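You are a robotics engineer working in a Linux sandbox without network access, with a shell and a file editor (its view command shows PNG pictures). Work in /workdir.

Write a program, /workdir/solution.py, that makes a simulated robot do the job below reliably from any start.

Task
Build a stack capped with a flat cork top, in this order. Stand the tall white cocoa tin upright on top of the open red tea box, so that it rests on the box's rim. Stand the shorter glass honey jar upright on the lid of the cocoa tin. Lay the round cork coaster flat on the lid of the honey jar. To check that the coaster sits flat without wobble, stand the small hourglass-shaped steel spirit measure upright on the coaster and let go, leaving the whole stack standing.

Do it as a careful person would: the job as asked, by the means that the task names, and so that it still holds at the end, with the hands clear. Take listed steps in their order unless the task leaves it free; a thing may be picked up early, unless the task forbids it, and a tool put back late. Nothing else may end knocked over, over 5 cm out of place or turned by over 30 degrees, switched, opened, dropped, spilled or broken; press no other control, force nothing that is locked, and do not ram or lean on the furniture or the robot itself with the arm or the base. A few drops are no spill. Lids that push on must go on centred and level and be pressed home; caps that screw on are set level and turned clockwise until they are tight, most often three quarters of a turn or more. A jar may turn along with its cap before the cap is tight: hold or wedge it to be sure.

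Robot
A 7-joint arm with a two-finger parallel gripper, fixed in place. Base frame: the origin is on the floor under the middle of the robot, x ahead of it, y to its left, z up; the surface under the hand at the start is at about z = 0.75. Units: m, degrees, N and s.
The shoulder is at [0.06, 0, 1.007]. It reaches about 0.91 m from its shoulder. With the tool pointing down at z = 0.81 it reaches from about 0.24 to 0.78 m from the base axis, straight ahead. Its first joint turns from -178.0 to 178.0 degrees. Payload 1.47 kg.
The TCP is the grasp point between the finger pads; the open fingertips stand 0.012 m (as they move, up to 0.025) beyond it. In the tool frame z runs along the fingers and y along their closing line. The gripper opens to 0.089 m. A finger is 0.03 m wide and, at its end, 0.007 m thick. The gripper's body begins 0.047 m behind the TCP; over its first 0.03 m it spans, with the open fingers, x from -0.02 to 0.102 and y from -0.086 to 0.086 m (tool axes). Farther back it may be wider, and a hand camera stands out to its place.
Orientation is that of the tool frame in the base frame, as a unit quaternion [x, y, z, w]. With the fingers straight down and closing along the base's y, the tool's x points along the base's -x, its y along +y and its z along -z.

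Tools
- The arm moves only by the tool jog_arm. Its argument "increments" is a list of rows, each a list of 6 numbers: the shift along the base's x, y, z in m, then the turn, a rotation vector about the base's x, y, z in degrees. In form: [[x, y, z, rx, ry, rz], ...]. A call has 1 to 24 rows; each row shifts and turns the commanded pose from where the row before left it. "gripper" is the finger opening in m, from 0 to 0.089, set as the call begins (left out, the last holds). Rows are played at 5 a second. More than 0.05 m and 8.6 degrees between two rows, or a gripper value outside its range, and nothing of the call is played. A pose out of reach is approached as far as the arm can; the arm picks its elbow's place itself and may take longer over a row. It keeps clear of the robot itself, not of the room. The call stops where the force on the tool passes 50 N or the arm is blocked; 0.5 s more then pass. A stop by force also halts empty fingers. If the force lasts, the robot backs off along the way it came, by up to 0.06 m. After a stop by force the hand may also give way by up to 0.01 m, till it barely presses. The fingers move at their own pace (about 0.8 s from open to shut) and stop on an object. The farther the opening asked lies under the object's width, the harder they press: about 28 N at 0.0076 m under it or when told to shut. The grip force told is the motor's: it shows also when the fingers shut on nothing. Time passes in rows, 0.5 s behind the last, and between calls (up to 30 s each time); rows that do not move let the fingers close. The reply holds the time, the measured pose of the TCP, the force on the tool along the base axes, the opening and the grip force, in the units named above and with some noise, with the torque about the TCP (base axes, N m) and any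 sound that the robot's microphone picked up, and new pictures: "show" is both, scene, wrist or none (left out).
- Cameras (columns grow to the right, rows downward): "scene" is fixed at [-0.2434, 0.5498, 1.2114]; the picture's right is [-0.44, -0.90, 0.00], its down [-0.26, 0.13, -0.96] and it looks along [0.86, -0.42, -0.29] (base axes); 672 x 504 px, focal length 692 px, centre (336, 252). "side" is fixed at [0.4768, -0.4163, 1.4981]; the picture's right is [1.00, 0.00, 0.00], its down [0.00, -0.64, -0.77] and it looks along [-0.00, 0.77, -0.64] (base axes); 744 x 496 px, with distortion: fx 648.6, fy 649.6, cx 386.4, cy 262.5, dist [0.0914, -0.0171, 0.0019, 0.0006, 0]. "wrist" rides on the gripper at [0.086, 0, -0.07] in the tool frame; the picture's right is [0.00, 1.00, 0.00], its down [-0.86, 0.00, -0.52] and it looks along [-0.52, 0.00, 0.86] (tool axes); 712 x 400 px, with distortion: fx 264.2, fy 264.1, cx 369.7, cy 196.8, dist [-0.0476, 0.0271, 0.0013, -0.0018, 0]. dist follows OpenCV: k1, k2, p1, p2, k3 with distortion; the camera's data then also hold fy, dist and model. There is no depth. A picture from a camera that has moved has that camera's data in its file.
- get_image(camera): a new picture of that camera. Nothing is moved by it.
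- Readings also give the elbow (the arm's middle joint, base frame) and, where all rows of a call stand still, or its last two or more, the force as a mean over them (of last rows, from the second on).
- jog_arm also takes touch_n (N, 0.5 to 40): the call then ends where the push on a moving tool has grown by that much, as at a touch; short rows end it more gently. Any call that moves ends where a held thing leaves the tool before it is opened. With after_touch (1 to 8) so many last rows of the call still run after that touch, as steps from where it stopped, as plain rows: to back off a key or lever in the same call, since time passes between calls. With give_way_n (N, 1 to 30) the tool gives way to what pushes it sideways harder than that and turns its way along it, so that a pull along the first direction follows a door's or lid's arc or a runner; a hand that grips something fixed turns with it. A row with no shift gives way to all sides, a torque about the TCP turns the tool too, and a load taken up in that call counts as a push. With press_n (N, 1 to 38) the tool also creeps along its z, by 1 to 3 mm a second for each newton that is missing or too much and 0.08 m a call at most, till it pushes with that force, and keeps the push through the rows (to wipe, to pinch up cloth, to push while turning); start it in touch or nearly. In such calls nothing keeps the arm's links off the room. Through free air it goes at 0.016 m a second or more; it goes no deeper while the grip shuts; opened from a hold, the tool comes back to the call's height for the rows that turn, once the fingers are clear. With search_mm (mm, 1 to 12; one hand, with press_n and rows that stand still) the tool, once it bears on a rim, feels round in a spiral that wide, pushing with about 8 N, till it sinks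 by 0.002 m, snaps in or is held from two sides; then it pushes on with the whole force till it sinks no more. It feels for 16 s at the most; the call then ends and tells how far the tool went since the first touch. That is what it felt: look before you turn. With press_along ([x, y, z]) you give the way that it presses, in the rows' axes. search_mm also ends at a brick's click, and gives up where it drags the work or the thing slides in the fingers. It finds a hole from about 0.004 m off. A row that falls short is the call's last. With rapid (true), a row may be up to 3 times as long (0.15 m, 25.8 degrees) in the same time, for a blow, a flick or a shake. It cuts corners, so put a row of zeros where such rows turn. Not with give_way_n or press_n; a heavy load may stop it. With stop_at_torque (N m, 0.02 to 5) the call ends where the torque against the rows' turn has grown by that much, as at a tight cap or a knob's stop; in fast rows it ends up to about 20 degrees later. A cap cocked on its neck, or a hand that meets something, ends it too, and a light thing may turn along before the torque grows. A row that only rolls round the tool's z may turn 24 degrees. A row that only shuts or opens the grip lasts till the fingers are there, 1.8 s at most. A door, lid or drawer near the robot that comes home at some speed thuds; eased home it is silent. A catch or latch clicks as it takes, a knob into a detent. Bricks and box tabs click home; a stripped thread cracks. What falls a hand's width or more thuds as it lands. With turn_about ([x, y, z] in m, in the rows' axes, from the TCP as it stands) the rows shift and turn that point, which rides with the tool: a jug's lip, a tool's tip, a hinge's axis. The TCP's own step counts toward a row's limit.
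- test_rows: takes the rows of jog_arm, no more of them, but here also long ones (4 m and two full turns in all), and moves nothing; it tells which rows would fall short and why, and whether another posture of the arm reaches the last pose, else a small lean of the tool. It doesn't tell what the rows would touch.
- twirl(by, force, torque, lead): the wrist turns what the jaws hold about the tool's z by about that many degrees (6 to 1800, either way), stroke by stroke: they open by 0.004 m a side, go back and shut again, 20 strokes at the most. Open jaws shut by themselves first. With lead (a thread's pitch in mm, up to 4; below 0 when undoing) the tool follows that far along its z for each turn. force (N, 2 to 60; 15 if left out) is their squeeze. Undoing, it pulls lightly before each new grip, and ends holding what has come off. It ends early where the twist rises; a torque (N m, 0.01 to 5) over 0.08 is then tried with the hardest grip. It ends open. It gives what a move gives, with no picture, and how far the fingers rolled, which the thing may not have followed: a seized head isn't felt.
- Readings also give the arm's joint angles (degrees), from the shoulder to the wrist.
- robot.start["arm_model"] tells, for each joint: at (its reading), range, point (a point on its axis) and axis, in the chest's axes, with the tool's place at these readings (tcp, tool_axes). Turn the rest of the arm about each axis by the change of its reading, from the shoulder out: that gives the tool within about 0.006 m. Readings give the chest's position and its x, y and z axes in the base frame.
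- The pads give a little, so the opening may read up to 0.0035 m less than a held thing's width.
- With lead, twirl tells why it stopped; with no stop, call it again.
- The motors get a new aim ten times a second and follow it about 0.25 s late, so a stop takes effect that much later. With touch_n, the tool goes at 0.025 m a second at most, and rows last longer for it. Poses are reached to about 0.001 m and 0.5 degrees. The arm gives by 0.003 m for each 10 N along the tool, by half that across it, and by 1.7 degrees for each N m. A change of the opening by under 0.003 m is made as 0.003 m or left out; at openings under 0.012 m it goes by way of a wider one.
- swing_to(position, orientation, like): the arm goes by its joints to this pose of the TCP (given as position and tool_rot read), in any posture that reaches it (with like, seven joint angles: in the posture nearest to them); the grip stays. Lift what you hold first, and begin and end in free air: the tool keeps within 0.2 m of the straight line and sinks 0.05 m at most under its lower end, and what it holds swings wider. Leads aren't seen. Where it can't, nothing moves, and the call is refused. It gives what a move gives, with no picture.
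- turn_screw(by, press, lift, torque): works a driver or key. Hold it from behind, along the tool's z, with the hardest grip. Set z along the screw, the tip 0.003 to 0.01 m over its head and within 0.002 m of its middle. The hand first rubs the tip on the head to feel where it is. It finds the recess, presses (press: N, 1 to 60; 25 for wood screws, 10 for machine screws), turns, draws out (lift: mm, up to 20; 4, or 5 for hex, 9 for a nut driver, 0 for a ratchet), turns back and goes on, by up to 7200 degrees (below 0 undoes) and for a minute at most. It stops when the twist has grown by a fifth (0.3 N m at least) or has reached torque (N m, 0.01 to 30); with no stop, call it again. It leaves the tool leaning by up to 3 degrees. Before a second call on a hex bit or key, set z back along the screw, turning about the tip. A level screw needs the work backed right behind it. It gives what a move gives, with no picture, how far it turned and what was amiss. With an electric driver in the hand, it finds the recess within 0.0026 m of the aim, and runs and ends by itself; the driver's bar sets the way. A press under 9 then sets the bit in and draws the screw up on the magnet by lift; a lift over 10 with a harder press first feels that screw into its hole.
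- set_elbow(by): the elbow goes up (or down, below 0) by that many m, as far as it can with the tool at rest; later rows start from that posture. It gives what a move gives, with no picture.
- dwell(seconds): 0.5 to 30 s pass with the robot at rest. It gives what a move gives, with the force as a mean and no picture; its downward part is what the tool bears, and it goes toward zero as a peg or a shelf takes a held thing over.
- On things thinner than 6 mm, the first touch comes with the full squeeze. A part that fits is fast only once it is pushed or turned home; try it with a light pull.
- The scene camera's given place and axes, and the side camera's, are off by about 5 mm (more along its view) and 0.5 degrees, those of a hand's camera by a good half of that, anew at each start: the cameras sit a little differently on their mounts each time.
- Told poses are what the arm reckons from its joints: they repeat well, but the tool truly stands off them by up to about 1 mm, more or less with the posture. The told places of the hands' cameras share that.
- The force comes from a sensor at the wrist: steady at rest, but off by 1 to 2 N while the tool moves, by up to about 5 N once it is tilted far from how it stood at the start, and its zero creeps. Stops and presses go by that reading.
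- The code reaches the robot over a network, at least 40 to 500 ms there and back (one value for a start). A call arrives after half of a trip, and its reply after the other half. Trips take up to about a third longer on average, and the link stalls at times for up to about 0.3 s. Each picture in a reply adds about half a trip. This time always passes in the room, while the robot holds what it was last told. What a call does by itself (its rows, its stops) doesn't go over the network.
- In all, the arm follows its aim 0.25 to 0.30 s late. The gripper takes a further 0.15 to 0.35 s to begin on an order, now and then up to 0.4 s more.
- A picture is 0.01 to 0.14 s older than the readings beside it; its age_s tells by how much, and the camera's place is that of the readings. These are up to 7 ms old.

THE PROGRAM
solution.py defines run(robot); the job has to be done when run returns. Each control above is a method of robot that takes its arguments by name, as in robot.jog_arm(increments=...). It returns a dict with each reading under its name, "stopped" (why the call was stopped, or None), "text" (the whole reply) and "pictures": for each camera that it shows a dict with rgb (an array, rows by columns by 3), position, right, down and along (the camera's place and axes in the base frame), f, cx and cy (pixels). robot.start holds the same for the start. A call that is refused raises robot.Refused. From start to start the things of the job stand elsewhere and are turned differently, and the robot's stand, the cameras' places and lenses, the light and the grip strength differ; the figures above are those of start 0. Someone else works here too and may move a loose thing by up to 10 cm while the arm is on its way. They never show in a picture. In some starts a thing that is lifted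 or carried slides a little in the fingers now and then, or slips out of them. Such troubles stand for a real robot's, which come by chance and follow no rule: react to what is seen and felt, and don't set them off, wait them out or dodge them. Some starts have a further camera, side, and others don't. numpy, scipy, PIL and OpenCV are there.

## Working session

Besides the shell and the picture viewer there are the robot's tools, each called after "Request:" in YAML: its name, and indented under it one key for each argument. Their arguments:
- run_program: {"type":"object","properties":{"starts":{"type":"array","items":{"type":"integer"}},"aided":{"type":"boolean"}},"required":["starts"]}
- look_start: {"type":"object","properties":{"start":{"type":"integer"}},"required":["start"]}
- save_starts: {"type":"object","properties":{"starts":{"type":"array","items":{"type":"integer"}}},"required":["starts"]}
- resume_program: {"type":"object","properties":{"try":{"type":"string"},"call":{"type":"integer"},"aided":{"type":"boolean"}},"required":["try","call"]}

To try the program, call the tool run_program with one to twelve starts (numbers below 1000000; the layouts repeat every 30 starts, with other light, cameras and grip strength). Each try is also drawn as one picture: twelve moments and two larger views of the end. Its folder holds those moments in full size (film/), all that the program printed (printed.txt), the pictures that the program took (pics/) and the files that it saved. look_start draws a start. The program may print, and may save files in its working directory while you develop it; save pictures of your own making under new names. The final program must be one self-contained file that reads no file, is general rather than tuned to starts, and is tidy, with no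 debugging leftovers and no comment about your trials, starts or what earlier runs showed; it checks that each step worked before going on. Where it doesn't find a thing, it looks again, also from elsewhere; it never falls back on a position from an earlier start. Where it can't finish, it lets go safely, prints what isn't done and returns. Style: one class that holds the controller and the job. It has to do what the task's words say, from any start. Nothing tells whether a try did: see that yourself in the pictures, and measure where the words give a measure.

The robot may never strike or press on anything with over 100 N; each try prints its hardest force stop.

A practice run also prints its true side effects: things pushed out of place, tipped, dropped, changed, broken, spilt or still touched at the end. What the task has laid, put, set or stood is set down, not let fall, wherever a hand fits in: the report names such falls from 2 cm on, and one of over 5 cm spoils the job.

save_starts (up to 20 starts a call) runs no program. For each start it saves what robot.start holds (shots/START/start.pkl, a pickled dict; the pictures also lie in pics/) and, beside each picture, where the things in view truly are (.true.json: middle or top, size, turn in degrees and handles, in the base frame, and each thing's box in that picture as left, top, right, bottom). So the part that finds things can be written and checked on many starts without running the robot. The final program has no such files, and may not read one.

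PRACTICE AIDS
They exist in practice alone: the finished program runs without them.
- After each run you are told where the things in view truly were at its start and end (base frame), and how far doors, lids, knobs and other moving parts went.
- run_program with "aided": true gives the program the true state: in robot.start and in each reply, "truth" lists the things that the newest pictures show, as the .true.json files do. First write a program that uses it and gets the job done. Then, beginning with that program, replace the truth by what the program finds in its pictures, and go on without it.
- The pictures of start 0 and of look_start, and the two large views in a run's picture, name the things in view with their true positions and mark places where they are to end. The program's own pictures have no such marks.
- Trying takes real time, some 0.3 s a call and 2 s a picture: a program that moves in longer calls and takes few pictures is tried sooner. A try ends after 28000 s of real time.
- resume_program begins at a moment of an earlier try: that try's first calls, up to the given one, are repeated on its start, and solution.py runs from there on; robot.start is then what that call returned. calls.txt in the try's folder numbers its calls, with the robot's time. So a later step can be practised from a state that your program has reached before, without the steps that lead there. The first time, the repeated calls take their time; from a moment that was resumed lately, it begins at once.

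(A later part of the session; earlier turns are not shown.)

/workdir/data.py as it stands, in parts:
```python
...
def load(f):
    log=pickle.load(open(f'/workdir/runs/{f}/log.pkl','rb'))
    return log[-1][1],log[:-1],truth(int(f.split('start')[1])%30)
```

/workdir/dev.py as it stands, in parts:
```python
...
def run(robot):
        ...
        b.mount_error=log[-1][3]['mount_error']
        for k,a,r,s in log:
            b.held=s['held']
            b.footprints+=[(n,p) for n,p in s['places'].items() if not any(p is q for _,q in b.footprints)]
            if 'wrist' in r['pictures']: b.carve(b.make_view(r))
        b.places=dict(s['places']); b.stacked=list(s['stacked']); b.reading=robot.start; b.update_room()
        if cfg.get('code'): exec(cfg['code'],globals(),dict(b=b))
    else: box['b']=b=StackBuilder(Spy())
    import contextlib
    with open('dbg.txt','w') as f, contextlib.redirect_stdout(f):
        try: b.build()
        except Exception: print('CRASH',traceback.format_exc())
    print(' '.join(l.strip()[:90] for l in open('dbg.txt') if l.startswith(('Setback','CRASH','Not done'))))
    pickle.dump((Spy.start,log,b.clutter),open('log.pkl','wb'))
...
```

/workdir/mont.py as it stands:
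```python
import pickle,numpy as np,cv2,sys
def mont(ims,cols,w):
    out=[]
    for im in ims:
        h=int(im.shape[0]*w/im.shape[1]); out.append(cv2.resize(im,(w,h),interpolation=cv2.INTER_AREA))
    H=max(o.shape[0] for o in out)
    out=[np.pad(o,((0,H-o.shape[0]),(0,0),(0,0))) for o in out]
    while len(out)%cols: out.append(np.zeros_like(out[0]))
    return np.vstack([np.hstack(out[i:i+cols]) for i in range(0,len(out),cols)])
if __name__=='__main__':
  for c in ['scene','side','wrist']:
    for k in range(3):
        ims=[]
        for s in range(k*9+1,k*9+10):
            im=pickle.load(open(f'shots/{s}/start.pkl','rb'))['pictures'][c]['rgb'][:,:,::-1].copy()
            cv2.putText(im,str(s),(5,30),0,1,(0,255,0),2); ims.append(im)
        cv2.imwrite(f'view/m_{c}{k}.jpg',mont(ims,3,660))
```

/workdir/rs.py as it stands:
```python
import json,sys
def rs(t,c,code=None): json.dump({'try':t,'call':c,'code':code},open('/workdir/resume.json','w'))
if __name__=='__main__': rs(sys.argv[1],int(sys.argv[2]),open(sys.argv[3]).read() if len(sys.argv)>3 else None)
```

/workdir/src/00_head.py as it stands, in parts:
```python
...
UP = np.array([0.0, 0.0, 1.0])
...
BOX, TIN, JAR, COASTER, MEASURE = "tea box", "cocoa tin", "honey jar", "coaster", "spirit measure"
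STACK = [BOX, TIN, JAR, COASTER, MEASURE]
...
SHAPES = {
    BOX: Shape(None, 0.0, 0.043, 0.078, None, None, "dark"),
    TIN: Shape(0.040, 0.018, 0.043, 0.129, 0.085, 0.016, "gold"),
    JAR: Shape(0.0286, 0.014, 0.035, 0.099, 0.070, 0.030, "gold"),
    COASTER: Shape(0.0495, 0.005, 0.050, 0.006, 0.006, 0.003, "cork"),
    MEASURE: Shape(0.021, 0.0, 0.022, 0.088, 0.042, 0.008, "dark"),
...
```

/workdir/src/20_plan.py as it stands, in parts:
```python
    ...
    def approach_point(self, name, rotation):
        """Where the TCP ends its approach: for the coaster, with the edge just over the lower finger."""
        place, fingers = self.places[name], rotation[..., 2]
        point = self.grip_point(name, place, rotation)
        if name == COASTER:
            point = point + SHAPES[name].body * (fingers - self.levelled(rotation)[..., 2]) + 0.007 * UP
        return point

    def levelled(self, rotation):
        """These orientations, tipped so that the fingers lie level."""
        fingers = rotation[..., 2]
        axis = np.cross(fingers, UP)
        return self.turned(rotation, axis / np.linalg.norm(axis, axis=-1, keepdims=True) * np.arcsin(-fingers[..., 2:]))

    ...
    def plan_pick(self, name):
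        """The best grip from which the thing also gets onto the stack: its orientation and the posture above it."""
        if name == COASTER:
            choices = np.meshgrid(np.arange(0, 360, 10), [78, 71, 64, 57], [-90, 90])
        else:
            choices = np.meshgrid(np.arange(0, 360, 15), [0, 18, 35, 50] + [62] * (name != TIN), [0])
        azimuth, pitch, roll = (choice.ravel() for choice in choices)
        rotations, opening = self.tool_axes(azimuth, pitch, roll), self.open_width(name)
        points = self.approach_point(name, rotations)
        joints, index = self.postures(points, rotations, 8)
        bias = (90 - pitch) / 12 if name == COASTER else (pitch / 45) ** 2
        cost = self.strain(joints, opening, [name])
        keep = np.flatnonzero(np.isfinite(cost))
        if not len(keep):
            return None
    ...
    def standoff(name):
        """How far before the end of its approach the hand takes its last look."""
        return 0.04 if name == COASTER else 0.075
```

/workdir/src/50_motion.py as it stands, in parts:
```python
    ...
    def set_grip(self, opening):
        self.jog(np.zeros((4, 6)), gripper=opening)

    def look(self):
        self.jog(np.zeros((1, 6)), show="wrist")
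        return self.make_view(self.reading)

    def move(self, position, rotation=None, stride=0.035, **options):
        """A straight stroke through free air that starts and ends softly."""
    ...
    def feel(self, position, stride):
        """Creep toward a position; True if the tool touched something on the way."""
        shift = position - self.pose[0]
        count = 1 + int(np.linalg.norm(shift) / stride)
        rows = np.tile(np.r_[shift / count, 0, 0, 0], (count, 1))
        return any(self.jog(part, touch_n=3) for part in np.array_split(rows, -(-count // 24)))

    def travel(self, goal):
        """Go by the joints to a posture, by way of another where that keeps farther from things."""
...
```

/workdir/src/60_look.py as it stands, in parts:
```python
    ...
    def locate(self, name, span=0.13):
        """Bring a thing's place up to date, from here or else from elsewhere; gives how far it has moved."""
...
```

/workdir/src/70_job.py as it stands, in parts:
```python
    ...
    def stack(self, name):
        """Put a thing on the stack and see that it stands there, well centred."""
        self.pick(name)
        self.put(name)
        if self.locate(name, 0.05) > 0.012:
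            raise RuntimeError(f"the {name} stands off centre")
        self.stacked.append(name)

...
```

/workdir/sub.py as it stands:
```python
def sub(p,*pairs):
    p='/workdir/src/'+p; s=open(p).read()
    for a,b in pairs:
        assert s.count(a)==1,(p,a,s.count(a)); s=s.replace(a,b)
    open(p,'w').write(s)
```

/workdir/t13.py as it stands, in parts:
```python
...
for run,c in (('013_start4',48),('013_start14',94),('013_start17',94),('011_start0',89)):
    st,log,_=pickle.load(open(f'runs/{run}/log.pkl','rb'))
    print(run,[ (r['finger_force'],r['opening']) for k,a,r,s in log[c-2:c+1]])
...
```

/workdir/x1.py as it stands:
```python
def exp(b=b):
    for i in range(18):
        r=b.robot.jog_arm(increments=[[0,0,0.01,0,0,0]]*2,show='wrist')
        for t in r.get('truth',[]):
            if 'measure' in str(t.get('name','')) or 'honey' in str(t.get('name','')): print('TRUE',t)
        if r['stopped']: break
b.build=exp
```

```bash
cd /workdir && python3 - <<'E'
from sub import sub
sub('20_plan.py',("        azimuth, pitch, roll = (choice","        choices = getattr(self, 'choices', choices)  # DEBUG\n        azimuth, pitch, roll = (choice"))
E
python3 dev.py
cat > t15.py <<'E'
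import pickle,cv2,numpy as np
from mont import mont
ims=[]
st,log,_=pickle.load(open('runs/011_start0/log.pkl','rb'))
im=log[92][2]['pictures']['wrist']['rgb'][50:190,280:420,::-1]; ims.append(cv2.resize(im,None,fx=5,fy=5,interpolation=cv2.INTER_CUBIC))
st,log,_=pickle.load(open('runs/013_start4/log.pkl','rb'))
im=cv2.imread('runs/013_start4/film/00_0s.png'); print(im.shape)
im=st['pictures']['scene']['rgb'][380:504,200:324,::-1]; ims.append(cv2.resize(im,(700,700),interpolation=cv2.INTER_CUBIC))
cv2.imwrite('view/a.jpg',mont(ims,2,700))
E
python3 t15.py; grep -n "" runs/013_start17/dbg.txt | sed -n '/#8[2-9]/p' | cut -c1-120
```

```text
(400, 640, 3)
134:  #82 jog_a 6 {} t 154.5 [0.4242, 0.2747, 1.0587] [ 66  11   5 121 -77 105  44] F [-1.1, -0.3, 0.4] T [0.04, 0.05, 0
135:  #83 jog_a 7 {} t 156.5 [0.4236, 0.2751, 1.1787] [ 65   2   6 115 -80 108  28] F [-0.5, -0.5, 0.5] T [0.05, 0.06, 0
136:  #84 jog_a 1 {'show': 'wrist'} t 157.3 [0.4237, 0.275, 1.1783] [ 65   2   6 115 -80 108  28] F [-0.7, -0.1, 0.6] T 
140:  #85 jog_a 4 {'gripper': 0.089} t 160.8 [0.4237, 0.2749, 1.1784] [ 65   2   6 115 -80 108  28] F [-0.7, -0.1, 0.4] 
142:  #86 swing 0 {} t 162.6 [0.3703, 0.3104, 1.027] [ 63   4   7 113 -48  92  82] F [0.1, -0.4, -0.2] T [0.01, 0.0, 0.0
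143:  #87 swing 0 {} t 164.4 [0.2761, 0.3964, 0.9502] [ 61   6   7 112 -15  74 134] F [0.1, 0.3, -0.2] T [-0.05, 0.02, 0
144:  #88 jog_a 1 {'show': 'wrist'} t 165.2 [0.2765, 0.3962, 0.9511] [ 61   6   7 112 -15  74 134] F [0.4, 0.3, -0.3] T 
147:  #89 jog_a 4 {} t 166.7 [0.2766, 0.399, 0.9009] [ 61  10   7 116 -16  67 137] F [0.3, 0.0, 0.1] T [0.01, 0.03, 0.0]
```

View /workdir/view/a.jpg

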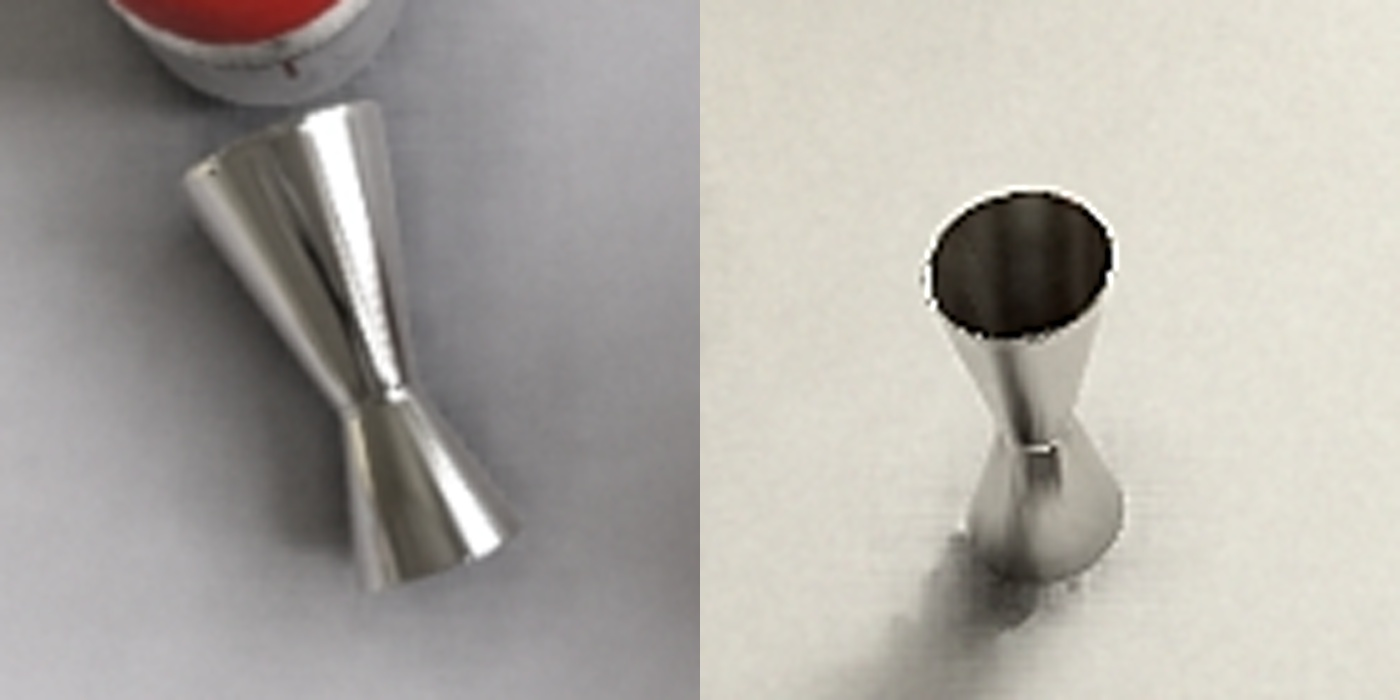

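```bash
cd /workdir && cat > xmon.py <<'E'
def monitor(b):
    jog=b.jog
    def j(rows,**o):
        if not b.held: return jog(rows,**o)
        rows=np.asarray(rows,float); s=None
        for part in np.array_split(rows,-(-len(rows)//6)):
            o['show']='wrist'; key=b.held.name if b.held else ''
            try: s=jog(part,**o)
            finally:
                p,R=b.pose
                for t in b.reading.get('truth',[]):
                    if t['name']==key: print('TRUE',key,((np.array(t['centre'])-p)@R*1000).round(),t['tilt'],'z %.3f'%p[2],'o',b.reading['opening'])
            if s: break
        return s
    b.jog=j
monitor(b)
E
cat xmon.py > x1.py; cat >> x1.py <<'E'
b.choices=np.meshgrid(np.arange(0,360,15),[0],[0])
SHAPES[MEASURE]=SHAPES[MEASURE]._replace(depth=0.012)
b.stacked=STACK[:4]
def exp(b=b): b.stack(MEASURE)
b.build=exp
E
python3 rs.py 013_start17 85 x1.py
```

```text
(no output)
```

Request:
resume_program:
  try: "013_start17"
  call: 85
  aided: true

```text
start 17: the program ran to its end; ended at 186 s after 13 calls; force stops 0; side effects: jigger tipped; picture: runs/015_start17/film.png
truly, at the start (base frame, m): cocoa tin middle [0.379, 0.167, 0.813], turned 54.0 degrees; tea box middle [0.514, 0.204, 0.789], turned 112.0 degrees; honey jar middle [0.655, 0.429, 0.798], turned 32.0 degrees; lid middle [0.379, 0.167, 0.87], turned 54.0 degrees; coaster middle [0.445, 0.474, 0.815], turned -45.0 degrees; lid middle [0.655, 0.429, 0.842], turned 32.0 degrees; spirit measure middle [0.287, 0.378, 0.794], turned -87.0 degrees; mug middle [0.23, 0.647, 0.797], turned 155.0 degrees; dial middle [0.445, 0.474, 0.798], turned to 0.0 degrees (shut 0.0, open 355.0)
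truly, at the end (base frame, m): cocoa tin middle [0.513, 0.202, 0.891], turned 54.0 degrees; tea box middle [0.514, 0.204, 0.789], turned 112.0 degrees; honey jar middle [0.513, 0.202, 1.005], turned 41.0 degrees; lid middle [0.513, 0.202, 0.948], turned 54.0 degrees; coaster middle [0.516, 0.198, 1.059], turned -85.0 degrees; lid middle [0.513, 0.202, 1.049], turned 41.0 degrees; spirit measure middle [0.498, 0.425, 0.791], turned -78.0 degrees; dial middle [0.446, 0.474, 0.798], turned to 0.0 degrees (shut 0.0, open 355.0); kitchen timer middle [0.446, 0.474, 0.767], turned -45.0 degrees; mug middle [0.23, 0.647, 0.797], turned 155.0 degrees
truly, parts that move: dial turns from 0 (shut) to 355 (open) degrees: 0 at the start, 0 to 0 on the way, 0 at the end
CRASH Traceback (most recent call last):
```

```bash
cd /workdir && grep -e TRUE -e PLAN -e TOUCH -e stopped $(ls -d runs/* | tail -1)/dbg.txt | cut -c1-230
```

```text
PLAN spirit measure cost 0.17 0.14 30 0 0 [ 58.   7.   1. 134.  -0.  39.  29.]
TRUE spirit measure [ 2. -1. 32.] 0 z 0.826 o 0.0425
TRUE spirit measure [ 2.  0. 32.] 0 z 0.886 o 0.0425
TRUE spirit measure [ 2. -0. 32.] 0 z 1.014 o 0.0425
  #98 jog_a 6 {'show': 'wrist'} t 186.3 [0.2861, 0.3764, 1.1357] [54 -6  5 96  0 90 29] F [0.2, 0.1, -0.1] T [-0.02, 0.03, 0.0] o 0.0187 stopped in row 6: the held thing left the tool; the commanded pose is now the measured one ['
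TRUE spirit measure [202.  57. 357.] 96 z 1.136 o 0.0187
```

```bash
cd /workdir && cat xmon.py > x1.py; cat >> x1.py <<'E'
b.choices=np.meshgrid(np.arange(0,360,15),[62],[0])
SHAPES[MEASURE]=SHAPES[MEASURE]._replace(depth=0.045,width=0.030)
b.stacked=STACK[:4]
sg=b.set_grip
def g(o,b=b,sg=sg):
    sg(o)
    if o==0: SHAPES[MEASURE]=SHAPES[MEASURE]._replace(width=b.reading['opening'])
b.set_grip=g
def exp(b=b): b.stack(MEASURE)
b.build=exp
E
python3 rs.py 013_start17 85 x1.py
```

```text
(no output)
```

Request:
resume_program:
  try: "013_start17"
  call: 85
  aided: true

```text
start 17: the program ran to its end; ended at 183 s after 11 calls; force stops 0; side effects: jigger tipped; picture: runs/016_start17/film.png
truly, at the start (base frame, m): cocoa tin middle [0.379, 0.167, 0.813], turned 54.0 degrees; tea box middle [0.514, 0.204, 0.789], turned 112.0 degrees; honey jar middle [0.655, 0.429, 0.798], turned 32.0 degrees; lid middle [0.379, 0.167, 0.87], turned 54.0 degrees; coaster middle [0.445, 0.474, 0.815], turned -45.0 degrees; lid middle [0.655, 0.429, 0.842], turned 32.0 degrees; spirit measure middle [0.287, 0.378, 0.794], turned -87.0 degrees; mug middle [0.23, 0.647, 0.797], turned 155.0 degrees; dial middle [0.445, 0.474, 0.798], turned to 0.0 degrees (shut 0.0, open 355.0)
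truly, at the end (base frame, m): cocoa tin middle [0.513, 0.202, 0.891], turned 54.0 degrees; tea box middle [0.514, 0.204, 0.789], turned 112.0 degrees; honey jar middle [0.513, 0.202, 1.005], turned 41.0 degrees; lid middle [0.513, 0.202, 0.948], turned 54.0 degrees; coaster middle [0.516, 0.198, 1.059], turned -85.0 degrees; lid middle [0.513, 0.202, 1.049], turned 41.0 degrees; spirit measure middle [0.415, 0.285, 0.77], turned -120.0 degrees; dial middle [0.446, 0.474, 0.798], turned to 0.0 degrees (shut 0.0, open 355.0); kitchen timer middle [0.446, 0.474, 0.767], turned -45.0 degrees; mug middle [0.23, 0.647, 0.797], turned 155.0 degrees; opened yoghurt bottle middle [0.4, 0.682, 0.799], turned 125.0 degrees; crumpled foil lid middle [0.473, 0.66, 0.753], turned 7.0 degrees; tall glass middle [0.17, 0.735, 0.825], turned -45.0 degrees; round glass middle [0.304, 0.771, 0.796], turned -45.0 degrees; paper straw middle [0.1, 0.78, 0.858], turned -39.0 degrees
truly, parts that move: dial turns from 0 (shut) to 355 (open) degrees: 0 at the start, 0 to 0 on the way, 0 at the end
CRASH Traceback (most recent call last):
```

```bash
cd /workdir && grep -e TRUE -e PLAN -e TOUCH -e stopped -e Error $(ls -d runs/* | tail -1)/dbg.txt | cut -c1-230
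```

```text
PLAN spirit measure cost 2.78 2.73 315 62 0 [ 66.  41.  18. 104. -54.  93. 157.]
TRUE spirit measure [1. 0. 1.] 0 z 0.794 o 0.0289
TRUE spirit measure [-32.  -1.  96.] 97 z 0.853 o 0.0286
  #96 jog_a 6 {'show': 'wrist'} t 183.3 [0.2879, 0.3793, 0.8582] [ 66  33  19 105 -51  97 152] F [-0.5, -0.2, 0.3] T [0.04, 0.0, 0.07] o 0.0 stopped in row 1: the held thing left the tool; the commanded pose is now the measured on
TRUE spirit measure [ -3. -22. 180.] 88 z 0.858 o 0.0
    raise RuntimeError(f"the {name} slipped out of the fingers")
RuntimeError: the spirit measure slipped out of the fingers
```

```bash
cd /workdir && python3 - <<'E'
s=open('dev.py').read()
s=s.replace("    import contextlib\n","    if 'truth' in robot.start: exec(open('/workdir/xmon.py').read(),globals(),dict(b=b))\n    import contextlib\n")
open('dev.py','w').write(s)
E
python3 dev.py
```

```text
(no output)
```

Request:
run_program:
  starts: [11,4,17,14]
  aided: true

```text
start 11: the program ran to its end; ended at 271 s after 134 calls; force stops 0; side effects: none; picture: runs/017_start11/film.png
truly, at the start (base frame, m): cocoa tin middle [0.571, 0.082, 0.813], turned 108.0 degrees; tea box middle [0.49, 0.319, 0.789], turned 118.0 degrees; honey jar middle [0.684, 0.36, 0.798], turned -116.0 degrees; lid middle [0.571, 0.082, 0.87], turned 108.0 degrees; coaster middle [0.551, 0.439, 0.815], turned -45.0 degrees; lid middle [0.684, 0.36, 0.842], turned -116.0 degrees; spirit measure middle [0.322, 0.373, 0.794], turned -18.0 degrees
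truly, at the end (base frame, m): cocoa tin middle [0.489, 0.319, 0.891], turned 108.0 degrees; tea box middle [0.49, 0.319, 0.789], turned 118.0 degrees; honey jar middle [0.49, 0.319, 1.005], turned -106.0 degrees; lid middle [0.489, 0.319, 0.948], turned 108.0 degrees; coaster middle [0.485, 0.326, 1.059], turned -46.0 degrees; lid middle [0.49, 0.319, 1.049], turned -106.0 degrees; spirit measure middle [0.485, 0.326, 1.106], turned -18.0 degrees
truly, parts that move: dial turns from 0 (shut) to 355 (open) degrees: 0 at the start, 0 to 0 on the way, 0 at the end

start 4: the program ran to its end; ended at 218 s after 123 calls; force stops 0; side effects: jigger tipped; picture: runs/017_start4/film.png
truly, at the start (base frame, m): cocoa tin middle [0.583, -0.105, 0.813], turned -29.0 degrees; tea box middle [0.399, 0.231, 0.789], turned -110.0 degrees; honey jar middle [0.574, 0.193, 0.798], turned 150.0 degrees; lid middle [0.583, -0.105, 0.87], turned -29.0 degrees; coaster middle [0.481, 0.439, 0.815], turned -45.0 degrees; lid middle [0.574, 0.193, 0.842], turned 150.0 degrees; spirit measure middle [0.131, 0.508, 0.794], turned -134.0 degrees; mug middle [0.265, 0.612, 0.797], turned 155.0 degrees; tall glass middle [0.205, 0.7, 0.825], turned -45.0 degrees; paper straw middle [0.135, 0.745, 0.858], turned -39.0 degrees; dial middle [0.481, 0.439, 0.798], turned to 0.0 degrees (shut 0.0, open 355.0); paper straw middle [0.141, 0.756, 0.858], turned -5.0 degrees; paper straw middle [0.142, 0.766, 0.858], turned 8.0 degrees; paper straw middle [0.14, 0.775, 0.858], turned 19.0 degrees; paper straw middle [0.081, 0.76, 0.858], turned -170.0 degrees; kitchen timer middle [0.481, 0.439, 0.767], turned -45.0 degrees
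truly, at the end (base frame, m): cocoa tin middle [0.402, 0.234, 0.891], turned -29.0 degrees; tea box middle [0.399, 0.231, 0.789], turned -110.0 degrees; honey jar middle [0.404, 0.234, 1.005], turned 150.0 degrees; lid middle [0.402, 0.234, 0.948], turned -29.0 degrees; coaster middle [0.404, 0.233, 1.059], turned -45.0 degrees; lid middle [0.404, 0.234, 1.049], turned 150.0 degrees; spirit measure middle [0.301, 0.392, 0.77], turned 15.0 degrees
truly, parts that move: dial turns from 0 (shut) to 355 (open) degrees: 0 at the start, 0 to 0 on the way, 0 at the end; window handle turns from 0 (shut) to 90 (open) degrees: 0 at the start, 0 to 0 on the way, 0 at the end
Setback: the spirit measure slipped out of the fingers. CRASH Traceback (most recent call last):

start 17: the program ran to its end; ended at 246 s after 151 calls; force stops 0; side effects: jigger tipped; jigger was dropped, not set down; spirit measure was let fall 12 cm into its place; picture: runs/017_start17/film.png
truly, at the start (base frame, m): cocoa tin middle [0.379, 0.167, 0.813], turned 54.0 degrees; tea box middle [0.514, 0.204, 0.789], turned 112.0 degrees; honey jar middle [0.655, 0.429, 0.798], turned 32.0 degrees; lid middle [0.379, 0.167, 0.87], turned 54.0 degrees; coaster middle [0.445, 0.474, 0.815], turned -45.0 degrees; lid middle [0.655, 0.429, 0.842], turned 32.0 degrees; spirit measure middle [0.287, 0.378, 0.794], turned -87.0 degrees; mug middle [0.23, 0.647, 0.797], turned 155.0 degrees; dial middle [0.445, 0.474, 0.798], turned to 0.0 degrees (shut 0.0, open 355.0)
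truly, at the end (base frame, m): cocoa tin middle [0.513, 0.204, 0.891], turned 54.0 degrees; tea box middle [0.514, 0.204, 0.789], turned 112.0 degrees; honey jar middle [0.513, 0.204, 1.005], turned 32.0 degrees; lid middle [0.513, 0.204, 0.948], turned 54.0 degrees; coaster middle [0.521, 0.198, 1.059], turned -86.0 degrees; lid middle [0.513, 0.204, 1.049], turned 32.0 degrees; spirit measure middle [0.309, 0.482, 0.77], turned -7.0 degrees; mug middle [0.23, 0.647, 0.797], turned 155.0 degrees; dial middle [0.446, 0.474, 0.798], turned to 0.1 degrees (shut 0.0, open 355.0); kitchen timer middle [0.446, 0.474, 0.767], turned -45.0 degrees; opened yoghurt bottle middle [0.4, 0.682, 0.799], turned 125.0 degrees; tall glass middle [0.17, 0.735, 0.825], turned -45.0 degrees; paper straw middle [0.1, 0.78, 0.858], turned -39.0 degrees; round glass middle [0.304, 0.771, 0.796], turned -45.0 degrees; paper straw middle [0.106, 0.792, 0.858], turned -5.0 degrees; paper straw middle [0.107, 0.801, 0.858], turned 8.0 degrees
truly, parts that move: dial turns from 0 (shut) to 355 (open) degrees: 0 at the start, 0 to 0.1 on the way, 0.1 at the end; syrup pump slides from 0 (shut) to 13 (open) mm: -0 at the start, -0 to -0 on the way, -0 at the end
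Setback: the spirit measure slipped out of the fingers. Setback: the spirit measure is not where it was. Setback: the spirit measure is not where it was. Not done: spirit measure

start 14: the program ran to its end; ended at 233 s after 136 calls; force stops 0; side effects: none; picture: runs/017_start14/film.png
truly, at the start (base frame, m): cocoa tin middle [0.477, 0.255, 0.813], turned 169.0 degrees; tea box middle [0.403, 0.388, 0.789], turned 8.0 degrees; honey jar middle [0.681, 0.511, 0.798], turned -150.0 degrees; lid middle [0.477, 0.255, 0.87], turned 169.0 degrees; coaster middle [0.481, 0.509, 0.815], turned -45.0 degrees; lid middle [0.681, 0.511, 0.842], turned -150.0 degrees; spirit measure middle [0.225, 0.335, 0.794], turned -60.0 degrees
truly, at the end (base frame, m): cocoa tin middle [0.4, 0.388, 0.891], turned 169.0 degrees; tea box middle [0.403, 0.388, 0.789], turned 8.0 degrees; honey jar middle [0.4, 0.389, 1.005], turned -170.0 degrees; lid middle [0.4, 0.388, 0.948], turned 169.0 degrees; coaster middle [0.398, 0.39, 1.059], turned -45.0 degrees; lid middle [0.4, 0.389, 1.049], turned -170.0 degrees; spirit measure middle [0.399, 0.391, 1.106], turned -60.0 degrees
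truly, parts that move: dial turns from 0 (shut) to 355 (open) degrees: 0 at the start, 0 to 0 on the way, 0 at the end; syrup pump slides from 0 (shut) to 13 (open) mm: -0 at the start, -0 to -0 on the way, -0 at the end
```

```bash
cd /workdir && for d in runs/017_*; do echo $d; grep -e TRUE -e PLAN -e TOUCH -e "left the" -e Error $d/dbg.txt | cut -c1-90 | awk '{k=$0; sub(/ z .*/,"",k); if(k!=p) print; p=k}' | sed 's/TRUE //; s/cocoa //;s/honey //;s/spirit //' | head -50; done
```

```text
runs/017_start11
PLAN tin cost 0.12 0.11 0 0 0 [ 13.  16.  -4. 115.   1.  49.   8.]
tin [-1.  1. 52.] 0 z 0.865 o 0.0852
tin [-1.  0. 51.] 0 z 0.932 o 0.0852
tin [-1.  0. 52.] 0 z 0.982 o 0.0852
tin [-1.  1. 51.] 0 z 0.981 o 0.0852
tin [-0.  0. 52.] 0 z 0.982 o 0.0852
tin [-1.  0. 52.] 0 z 0.981 o 0.0852
tin [-0.  0. 52.] 0 z 0.982 o 0.0852
tin [-1.  1. 52.] 0 z 0.982 o 0.0852
tin [-1.  0. 51.] 0 z 0.981 o 0.0852
tin [-1.  0. 52.] 0 z 0.978 o 0.0852
tin [-1.  1. 52.] 0 z 0.970 o 0.0852
tin [-1.  0. 52.] 0 z 0.962 o 0.0852
tin [-1.  0. 51.] 0 z 0.956 o 0.0852
tin [-1.  0. 52.] 0 z 0.949 o 0.0852
tin [-1.  1. 52.] 0 z 0.943 o 0.0852
tin [-1.  0. 51.] 0 z 0.942 o 0.0852
TOUCH -0.0002 [-0.5, 0.2, -1.6]
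PLAN jar cost 0.95 0.94 90 35 0 [ 14.  52.  13.  72.  31.  47. -89.]
jar [-11.  -0.  19.] 0 z 0.820 o 0.0696
jar [-12.   0.  21.] 1 z 1.009 o 0.0688
jar [-12.  -0.  20.] 1 z 1.067 o 0.0688
jar [-12.  -0.  21.] 1 z 1.066 o 0.0688
jar [-12.   0.  20.] 1 z 1.066 o 0.0688
jar [-13.  -0.  20.] 1 z 1.066 o 0.0688
jar [-12.   0.  20.] 1 z 1.067 o 0.0688
jar [-14.   0.  21.] 1 z 1.066 o 0.0676
jar [-13.  -0.  22.] 1 z 1.067 o 0.0676
jar [-13.   0.  21.] 1 z 1.066 o 0.0676
jar [-13.  -0.  21.] 0 z 1.062 o 0.0676
jar [-13.   1.  21.] 0 z 1.055 o 0.0676
jar [-13.   0.  22.] 0 z 1.047 o 0.0676
jar [-13.  -0.  22.] 0 z 1.041 o 0.0676
jar [-14.  -0.  21.] 0 z 1.034 o 0.0676
jar [-13.  -0.  22.] 0 z 1.030 o 0.0676
TOUCH 0.0033 [0.3, 0.6, -3.5]
jar [-13.   0.  22.] 0 z 1.030 o 0.0676
TOUCH 0.0031 [0.3, 1.6, -2.8]
PLAN coaster cost 3.79 3.76 120 64 90 [ 14.  58.   6.  68.  58.  81. -37.]
coaster [ 1. -1. 65.] 25 z 0.850 o 0.006
coaster [ 0. -1. 65.] 20 z 0.914 o 0.006
coaster [ 0. -1. 65.] 11 z 1.023 o 0.006
coaster [ 0.  1. 68.] 5 z 1.127 o 0.006
coaster [ 1.  1. 68.] 2 z 1.174 o 0.006
coaster [ 1.  1. 68.] 1 z 1.174 o 0.006
coaster [ 0.  1. 68.] 1 z 1.085 o 0.006
coaster [ 1.  1. 68.] 1 z 1.063 o 0.006
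coaster [ 1.  0. 68.] 0 z 1.059 o 0.006
TOUCH 0.0024 [1.3, 0.7, 2.7]
PLAN measure cost 0.57 0.56 30 18 0 [ 46.   4.   9. 144. -27.  18.  50.]
runs/017_start14
PLAN tin cost 0.07 0.07 45 0 0 [ 32.  11.  -0. 121.   0.  47. -14.]
tin [-2. -0. 50.] 0 z 0.863 o 0.0836
tin [-2. -1. 51.] 0 z 0.932 o 0.0836
tin [-2. -0. 51.] 0 z 0.981 o 0.0836
tin [-2. -1. 51.] 0 z 0.981 o 0.0836
tin [-2.  0. 50.] 0 z 0.981 o 0.0836
tin [-1. -0. 50.] 0 z 0.981 o 0.0836
tin [-3. -0. 50.] 0 z 0.981 o 0.0836
tin [-2. -0. 50.] 0 z 0.980 o 0.0836
tin [-1. -0. 50.] 0 z 0.969 o 0.0836
tin [-2. -0. 51.] 0 z 0.961 o 0.0836
tin [-2. -0. 50.] 0 z 0.954 o 0.0836
tin [-1. -0. 50.] 0 z 0.941 o 0.0836
tin [-2. -0. 50.] 0 z 0.941 o 0.0836
TOUCH -0.0 [-0.2, 0.3, -1.8]
PLAN jar cost 1.49 1.30 45 35 0 [ 23.  63.  24.  64. -32.  23.  10.]
jar [-13.  -1.  16.] 0 z 0.819 o 0.0673
jar [-13.  -0.  17.] 0 z 0.898 o 0.0673
jar [-13.  -0.  16.] 0 z 1.008 o 0.0673
jar [-13.   0.  17.] 0 z 1.065 o 0.0673
jar [-12.  -0.  16.] 0 z 1.065 o 0.0673
jar [-14.  -0.  19.] 4 z 1.065 o 0.0673
jar [-14.  -0.  18.] 5 z 1.066 o 0.0673
jar [-14.   0.  19.] 5 z 1.065 o 0.0673
jar [-14.  -0.  18.] 5 z 1.066 o 0.0673
jar [-14.   0.  18.] 4 z 1.065 o 0.0673
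jar [-15.  -0.  19.] 4 z 1.061 o 0.0673
jar [-14.   0.  19.] 4 z 1.053 o 0.0673
jar [-15.  -0.  18.] 4 z 1.044 o 0.0673
jar [-14.  -0.  19.] 4 z 1.038 o 0.0673
jar [-15.  -0.  19.] 4 z 1.030 o 0.0673
TOUCH 0.0038 [0.0, 0.1, -2.9]
jar [-15.   0.  18.] 3 z 1.029 o 0.0673
TOUCH 0.0035 [0.0, 0.5, -2.6]
PLAN coaster cost 2.72 2.67 130 64 90 [ 21.  61.  11.  65.  53.  82. -34.]
coaster [-0. -1. 62.] 25 z 0.848 o 0.0061
coaster [-0. -1. 62.] 19 z 0.913 o 0.0061
coaster [-0. -0. 63.] 11 z 1.022 o 0.0061
coaster [ 0. -1. 62.] 3 z 1.126 o 0.0061
coaster [-1. -0. 62.] 1 z 1.173 o 0.0061
coaster [-0. -1. 63.] 0 z 1.173 o 0.0061
coaster [-0. -1. 62.] 0 z 1.172 o 0.0061
coaster [-0.  0. 62.] 0 z 1.091 o 0.0061
coaster [-0. -0. 62.] 0 z 1.084 o 0.0061
coaster [-0.  0. 62.] 0 z 1.076 o 0.0061
coaster [-0. -1. 62.] 0 z 1.071 o 0.0061
coaster [-0.  0. 62.] 0 z 1.059 o 0.0061
TOUCH 0.0033 [0.0, 0.2, 0.8]
coaster [-1.  0. 62.] 0 z 1.059 o 0.0061
TOUCH 0.0033 [0.2, 0.3, 0.5]
runs/017_start17
PLAN tin cost 0.29 0.29 30 0 0 [ 27. -12.   1. 148.   0.  44.  -3.]
tin [ 1. -0. 50.] 0 z 0.863 o 0.0853
tin [ 1.  1. 50.] 0 z 0.932 o 0.0853
tin [ 1. -0. 50.] 0 z 0.981 o 0.0853
tin [ 1.  0. 50.] 0 z 0.980 o 0.0853
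tin [ 1. -0. 50.] 0 z 0.980 o 0.0853
tin [ 0. -0. 50.] 0 z 0.981 o 0.0853
tin [ 1.  1. 50.] 0 z 0.982 o 0.0853
tin [ 1.  0. 50.] 0 z 0.976 o 0.0853
tin [ 0. -0. 50.] 0 z 0.968 o 0.0853
tin [ 1. -0. 50.] 0 z 0.960 o 0.0853
tin [ 1. -1. 50.] 0 z 0.953 o 0.0853
tin [ 1. -0. 51.] 0 z 0.946 o 0.0853
tin [ 0. -0. 50.] 0 z 0.941 o 0.0853
TOUCH 0.0 [0.4, 0.1, -2.4]
PLAN jar cost 0.83 0.82 0 35 0 [ 40.  47.  -1.  83. -45.  30.  75.]
jar [-12.  -0.  18.] 0 z 0.819 o 0.0697
jar [-11.   0.  18.] 0 z 0.898 o 0.0697
jar [-12.  -1.  18.] 0 z 1.009 o 0.0697
jar [-12.  -0.  17.] 0 z 1.067 o 0.0697
jar [-12.   0.  18.] 0 z 1.067 o 0.0697
jar [-12.   0.  17.] 0 z 1.067 o 0.0697
jar [-12.  -0.  17.] 0 z 1.067 o 0.0697
jar [-12.  -0.  18.] 0 z 1.067 o 0.0697
jar [-12.  -0.  17.] 0 z 1.067 o 0.0697
jar [-12.  -0.  18.] 0 z 1.067 o 0.0697
jar [-11.  -0.  18.] 0 z 1.127 o 0.0697
jar [-12.  -0.  17.] 0 z 1.096 o 0.0697
jar [-11.   0.  18.] 0 z 1.066 o 0.0697
jar [-12.  -0.  17.] 0 z 1.062 o 0.0697
jar [-12.  -0.  18.] 0 z 1.054 o 0.0697
jar [-12.  -0.  17.] 0 z 1.046 o 0.0697
jar [-12.  -0.  18.] 0 z 1.032 o 0.0697
TOUCH -0.0 [0.3, 0.0, -3.8]
PLAN coaster cost 4.77 4.65 0 57 -90 [ 72.  28.  -2. 117. -83.  52.  46.]
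coaster [ 3.  2. 63.] 31 z 0.858 o 0.0061
coaster [ 2. -1. 70.] 28 z 0.923 o 0.0061
coaster [ 3. -1. 70.] 17 z 1.033 o 0.0061
coaster [ 2. -2. 71.] 6 z 1.137 o 0.0061
coaster [ 2. -1. 70.] 2 z 1.183 o 0.0061
coaster [ 2. -2. 71.] 2 z 1.183 o 0.0061
coaster [ 2. -2. 70.] 2 z 1.183 o 0.0061
coaster [ 2. -2. 70.] 3 z 1.182 o 0.0061
coaster [ 2. -2. 70.] 2 z 1.091 o 0.0061
coaster [ 3. -0. 70.] 0 z 1.059 o 0.0061
TOUCH 0.0022 [-1.0, -0.3, 1.8]
PLAN measure cost 0.38 0.36 300 18 0 [ 63.  13.   2. 124. -19.  55. 138.]
measure [-9.  0. 34.] 1 z 0.829 o 0.0428
measure [-19.  -0.  63.] 1 z 0.888 o 0.0422
  #121 jog_a 6 {'show': 'wrist'} t 203.7 [0.2864, 0.3793, 1.0137] [ 61   2   6 107 -15  83
runs/017_start4
PLAN tin cost 0.17 0.16 345 0 0 [  1.  19. -14. 110.   6.  51.  -1.]
tin [ 0. -1. 50.] 0 z 0.863 o 0.0842
tin [ 0. -0. 50.] 0 z 0.931 o 0.0842
tin [ 1. -1. 50.] 0 z 0.980 o 0.0842
tin [ 1. -0. 50.] 0 z 0.980 o 0.0842
tin [ 0. -0. 49.] 0 z 0.979 o 0.0842
tin [ 1. -0. 49.] 0 z 0.979 o 0.0842
tin [ 1.  1. 49.] 0 z 0.979 o 0.0842
tin [ 1. -1. 50.] 0 z 1.010 o 0.0842
tin [ 0. -0. 49.] 0 z 1.039 o 0.0842
tin [ 0. -0. 50.] 0 z 1.040 o 0.0842
tin [ 0.  0. 49.] 0 z 1.010 o 0.0842
tin [ 0.  0. 50.] 1 z 0.980 o 0.0842
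tin [ 0. -0. 49.] 0 z 0.975 o 0.0842
tin [ 0.  0. 50.] 0 z 0.968 o 0.0842
tin [ 1.  0. 49.] 0 z 0.945 o 0.0842
tin [ 1. -0. 49.] 0 z 0.940 o 0.0842
TOUCH -0.0005 [0.1, 0.1, -1.7]
PLAN jar cost 0.07 0.07 330 0 0 [ 23.  26.  -2. 108.   2.  46.  49.]
jar [ 0. -0. 21.] 0 z 0.819 o 0.0694
jar [ 1. -0. 21.] 0 z 0.897 o 0.0694
jar [ 1.  0. 21.] 0 z 1.066 o 0.0694
jar [ 1. -0. 21.] 0 z 1.066 o 0.0694
jar [ 1.  0. 21.] 0 z 1.066 o 0.0694
jar [ 0. -0. 21.] 0 z 1.066 o 0.0694
jar [ 1. -0. 21.] 0 z 1.060 o 0.0694
jar [ 0.  0. 21.] 0 z 1.053 o 0.0694
jar [ 1. -0. 21.] 0 z 1.045 o 0.0694
jar [ 1. -1. 21.] 0 z 1.031 o 0.0694
TOUCH -0.0002 [-0.1, 0.0, -4.5]
PLAN coaster cost 2.03 1.99 120 78 90 [ 14.  53.   4.  86.  70.  87. -50.]
coaster [ 1. -0. 62.] 12 z 0.832 o 0.0059
coaster [ 1.  0. 62.] 10 z 0.896 o 0.0059
coaster [ 1.  0. 62.] 6 z 1.004 o 0.0059
coaster [ 1.  0. 62.] 2 z 1.109 o 0.0059
coaster [ 0.  0. 61.] 0 z 1.155 o 0.0059
coaster [ 1. -0. 62.] 0 z 1.155 o 0.0059
coaster [ 1. -0. 61.] 0 z 1.155 o 0.0059
coaster [ 1. -0. 60.] 0 z 1.155 o 0.0059
coaster [ 1. -0. 61.] 0 z 1.155 o 0.0059
coaster [ 1.  0. 61.] 0 z 1.059 o 0.0059
TOUCH 0.0019 [-0.5, -0.3, -0.8]
PLAN measure cost 0.27 0.23 120 0 0 [ 77.  19.   5. 117.  -2.  44. -36.]
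measure [ 2. -1. 37.] 0 z 0.831 o 0.0417
measure [ 2. -1. 36.] 0 z 0.889 o 0.0417
measure [ 3. -0. 36.] 0 z 1.017 o 0.0417
  #117 jog_a 6 {'show': 'wrist'} t 208.3 [0.132, 0.5062, 1.1393] [ 71  10  13  77  -2  94 
measure [-189.   61.  367.] 91 z 1.139 o 0.0277
    raise RuntimeError(f"the {name} slipped out of the fingers")
RuntimeError: the measure slipped out of the fingers
```

```bash
cd /workdir && cat > x1.py <<'E'
b.choices=np.meshgrid(np.arange(0,360,15),[62,68],[0])
SHAPES[MEASURE]=SHAPES[MEASURE]._replace(depth=0.038)
b.stacked=STACK[:4]
def exp(b=b):
    name=MEASURE
    rotation,above=b.plan_pick(name)
    b.travel(above)
    for _ in range(2):
        b.locate(name); b.move(b.approach_point(name, rotation) - b.standoff(name) * rotation[:, 2], rotation)
    p=b.approach_point(name,rotation); print('depth',b.places[name][2]-p[2])
    b.feel(p,0.004); b.set_grip(0.033)
    position,rotation=b.pose
    b.held=SimpleNamespace(name=name,top=rotation.T@(b.places[name][:3]-position),axes=rotation.T,opening=b.reading['opening'],origin=b.pose)
    b.look()
    b.move(position+0.03*UP,stride=0.02)
    lv=b.levelled(rotation)
    b.move(position+0.15*UP,lv,stride=0.02)
    for i in range(4):
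        b.move(position+0.38*UP,lv,stride=0.025)
        b.move(position+0.15*UP,lv,stride=0.025)
b.build=exp
E
python3 rs.py 013_start17 85 x1.py
```

```text
(no output)
```

Request:
resume_program:
  try: "013_start17"
  call: 85
  aided: true

```text
start 17: the program ran to its end; ended at 223 s after 35 calls; force stops 0; side effects: jigger is still touched; picture: runs/018_start17/film.png
truly, at the start (base frame, m): cocoa tin middle [0.379, 0.167, 0.813], turned 54.0 degrees; tea box middle [0.514, 0.204, 0.789], turned 112.0 degrees; honey jar middle [0.655, 0.429, 0.798], turned 32.0 degrees; lid middle [0.379, 0.167, 0.87], turned 54.0 degrees; coaster middle [0.445, 0.474, 0.815], turned -45.0 degrees; lid middle [0.655, 0.429, 0.842], turned 32.0 degrees; spirit measure middle [0.287, 0.378, 0.794], turned -87.0 degrees; mug middle [0.23, 0.647, 0.797], turned 155.0 degrees; dial middle [0.445, 0.474, 0.798], turned to 0.0 degrees (shut 0.0, open 355.0)
truly, at the end (base frame, m): cocoa tin middle [0.513, 0.202, 0.891], turned 54.0 degrees; tea box middle [0.514, 0.204, 0.789], turned 112.0 degrees; honey jar middle [0.513, 0.202, 1.005], turned 41.0 degrees; lid middle [0.513, 0.202, 0.948], turned 54.0 degrees; coaster middle [0.516, 0.198, 1.059], turned -85.0 degrees; lid middle [0.513, 0.202, 1.049], turned 41.0 degrees; spirit measure middle [0.283, 0.382, 0.936], turned -81.0 degrees; dial middle [0.446, 0.474, 0.798], turned to 0.0 degrees (shut 0.0, open 355.0); kitchen timer middle [0.446, 0.474, 0.767], turned -45.0 degrees; mug middle [0.23, 0.647, 0.797], turned 155.0 degrees; opened yoghurt bottle middle [0.4, 0.682, 0.799], turned 125.0 degrees; crumpled foil lid middle [0.473, 0.66, 0.753], turned 7.0 degrees; tall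 glass middle [0.17, 0.735, 0.825], turned -45.0 degrees; round glass middle [0.304, 0.771, 0.796], turned -45.0 degrees
truly, parts that move: dial turns from 0 (shut) to 355 (open) degrees: 0 at the start, 0 to 0 on the way, 0 at the end
```

```bash
cd /workdir && cat > tr.sh <<'E'
d=${1:-$(ls -d runs/* | tail -1)}; grep -e TRUE -e PLAN -e TOUCH -e "left the" -e Error -e depth -e Setback $d/dbg.txt | cut -c1-100 | sed 's/TRUE //; s/cocoa //;s/honey //;s/spirit //' | tr '\n' ';'
E
sh tr.sh
```

```text
PLAN measure cost 2.51 2.44 315 62 0 [ 61.  41.  25. 104. -56.  96. 158.];depth 0.038000000000000034;measure [-4.  2.  3.] 0 z 0.799 o 0.0333;measure [-7.  1.  5.] 1 z 0.828 o 0.0333;measure [-9.  1.  2.] 9 z 0.897 o 0.0333;measure [-11.   2.  -2.] 10 z 0.949 o 0.0333;measure [-11.   2.  -4.] 6 z 1.008 o 0.0333;measure [-12.   2.  -5.] 5 z 1.119 o 0.0333;measure [-12.   2.  -5.] 5 z 1.179 o 0.0333;measure [-13.   2.  -5.] 5 z 1.119 o 0.0333;measure [-12.   2.  -5.] 5 z 1.008 o 0.0333;measure [-12.   2.  -5.] 5 z 0.948 o 0.0333;measure [-13.   2.  -5.] 4 z 1.009 o 0.0333;measure [-13.   2.  -5.] 4 z 1.120 o 0.0333;measure [-12.   1.  -5.] 4 z 1.179 o 0.0333;measure [-12.   2.  -6.] 5 z 1.119 o 0.0333;measure [-13.   2.  -6.] 4 z 1.009 o 0.0333;measure [-12.   2.  -5.] 4 z 0.949 o 0.0333;measure [-13.   2.  -5.] 4 z 1.009 o 0.0333;measure [-13.   2.  -6.] 4 z 1.120 o 0.0333;measure [-13.   2.  -5.] 4 z 1.179 o 0.0333;measure [-13.   2.  -5.] 4 z 1.120 o 0.0333;measure [-12.   2.  -5.] 4 z 1.009 o 0.0333;measure [-12.   2.  -5.] 4 z 0.949 o 0.0333;measure [-13.   2.  -5.] 4 z 1.009 o 0.0333;measure [-13.   3.  -5.] 4 z 1.120 o 0.0333;measure [-13.   2.  -5.] 4 z 1.179 o 0.0333;measure [-12.   2.  -5.] 4 z 1.119 o 0.0333;measure [-13.   1.  -5.] 4 z 1.009 o 0.0333;measure [-13.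   2.  -5.] 4 z 0.949 o 0.0333;
```

```bash
cd /workdir && cat > pv.py <<'E'
# pv.py cols width run call[:cam] ...
import pickle,sys,cv2,glob,numpy as np
from mont import mont
ims=[]
for a in sys.argv[3:]:
    if 'start' in a or a=='last':
        run=sorted(glob.glob('runs/*'))[-1][5:] if a=='last' else a; st,log,_=pickle.load(open(f'runs/{run}/log.pkl','rb')); continue
    c,cam=(a.split(':')+['wrist'])[:2]; c=int(c)
    if c<0: c+=len(log)+1
    while cam not in log[c-1][2]['pictures']: c-=1
    im=log[c-1][2]['pictures'][cam]['rgb'][...,::-1].copy(); cv2.putText(im,'%s #%d'%(run,c),(5,18),0,.55,(0,200,0),2); ims.append(im)
cv2.imwrite('view/a.jpg',mont(ims,int(sys.argv[1]),int(sys.argv[2])))
E
python3 pv.py 2 640 last 92 96 98 -1
```

```text
(no output)
```

View /workdir/view/a.jpg

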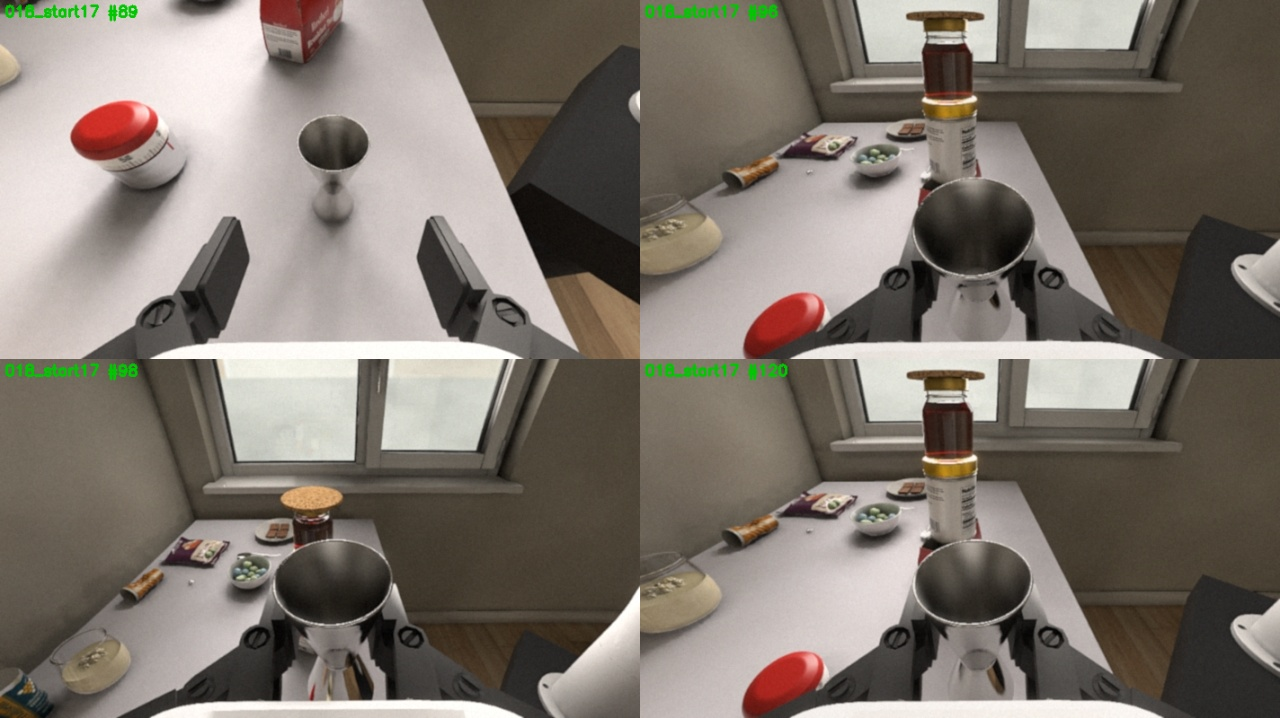

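```bash
cd /workdir && python3 ov.py 013_start16 74:jar 76:jar 78:jar 80:jar
```

```text
(no output)
```

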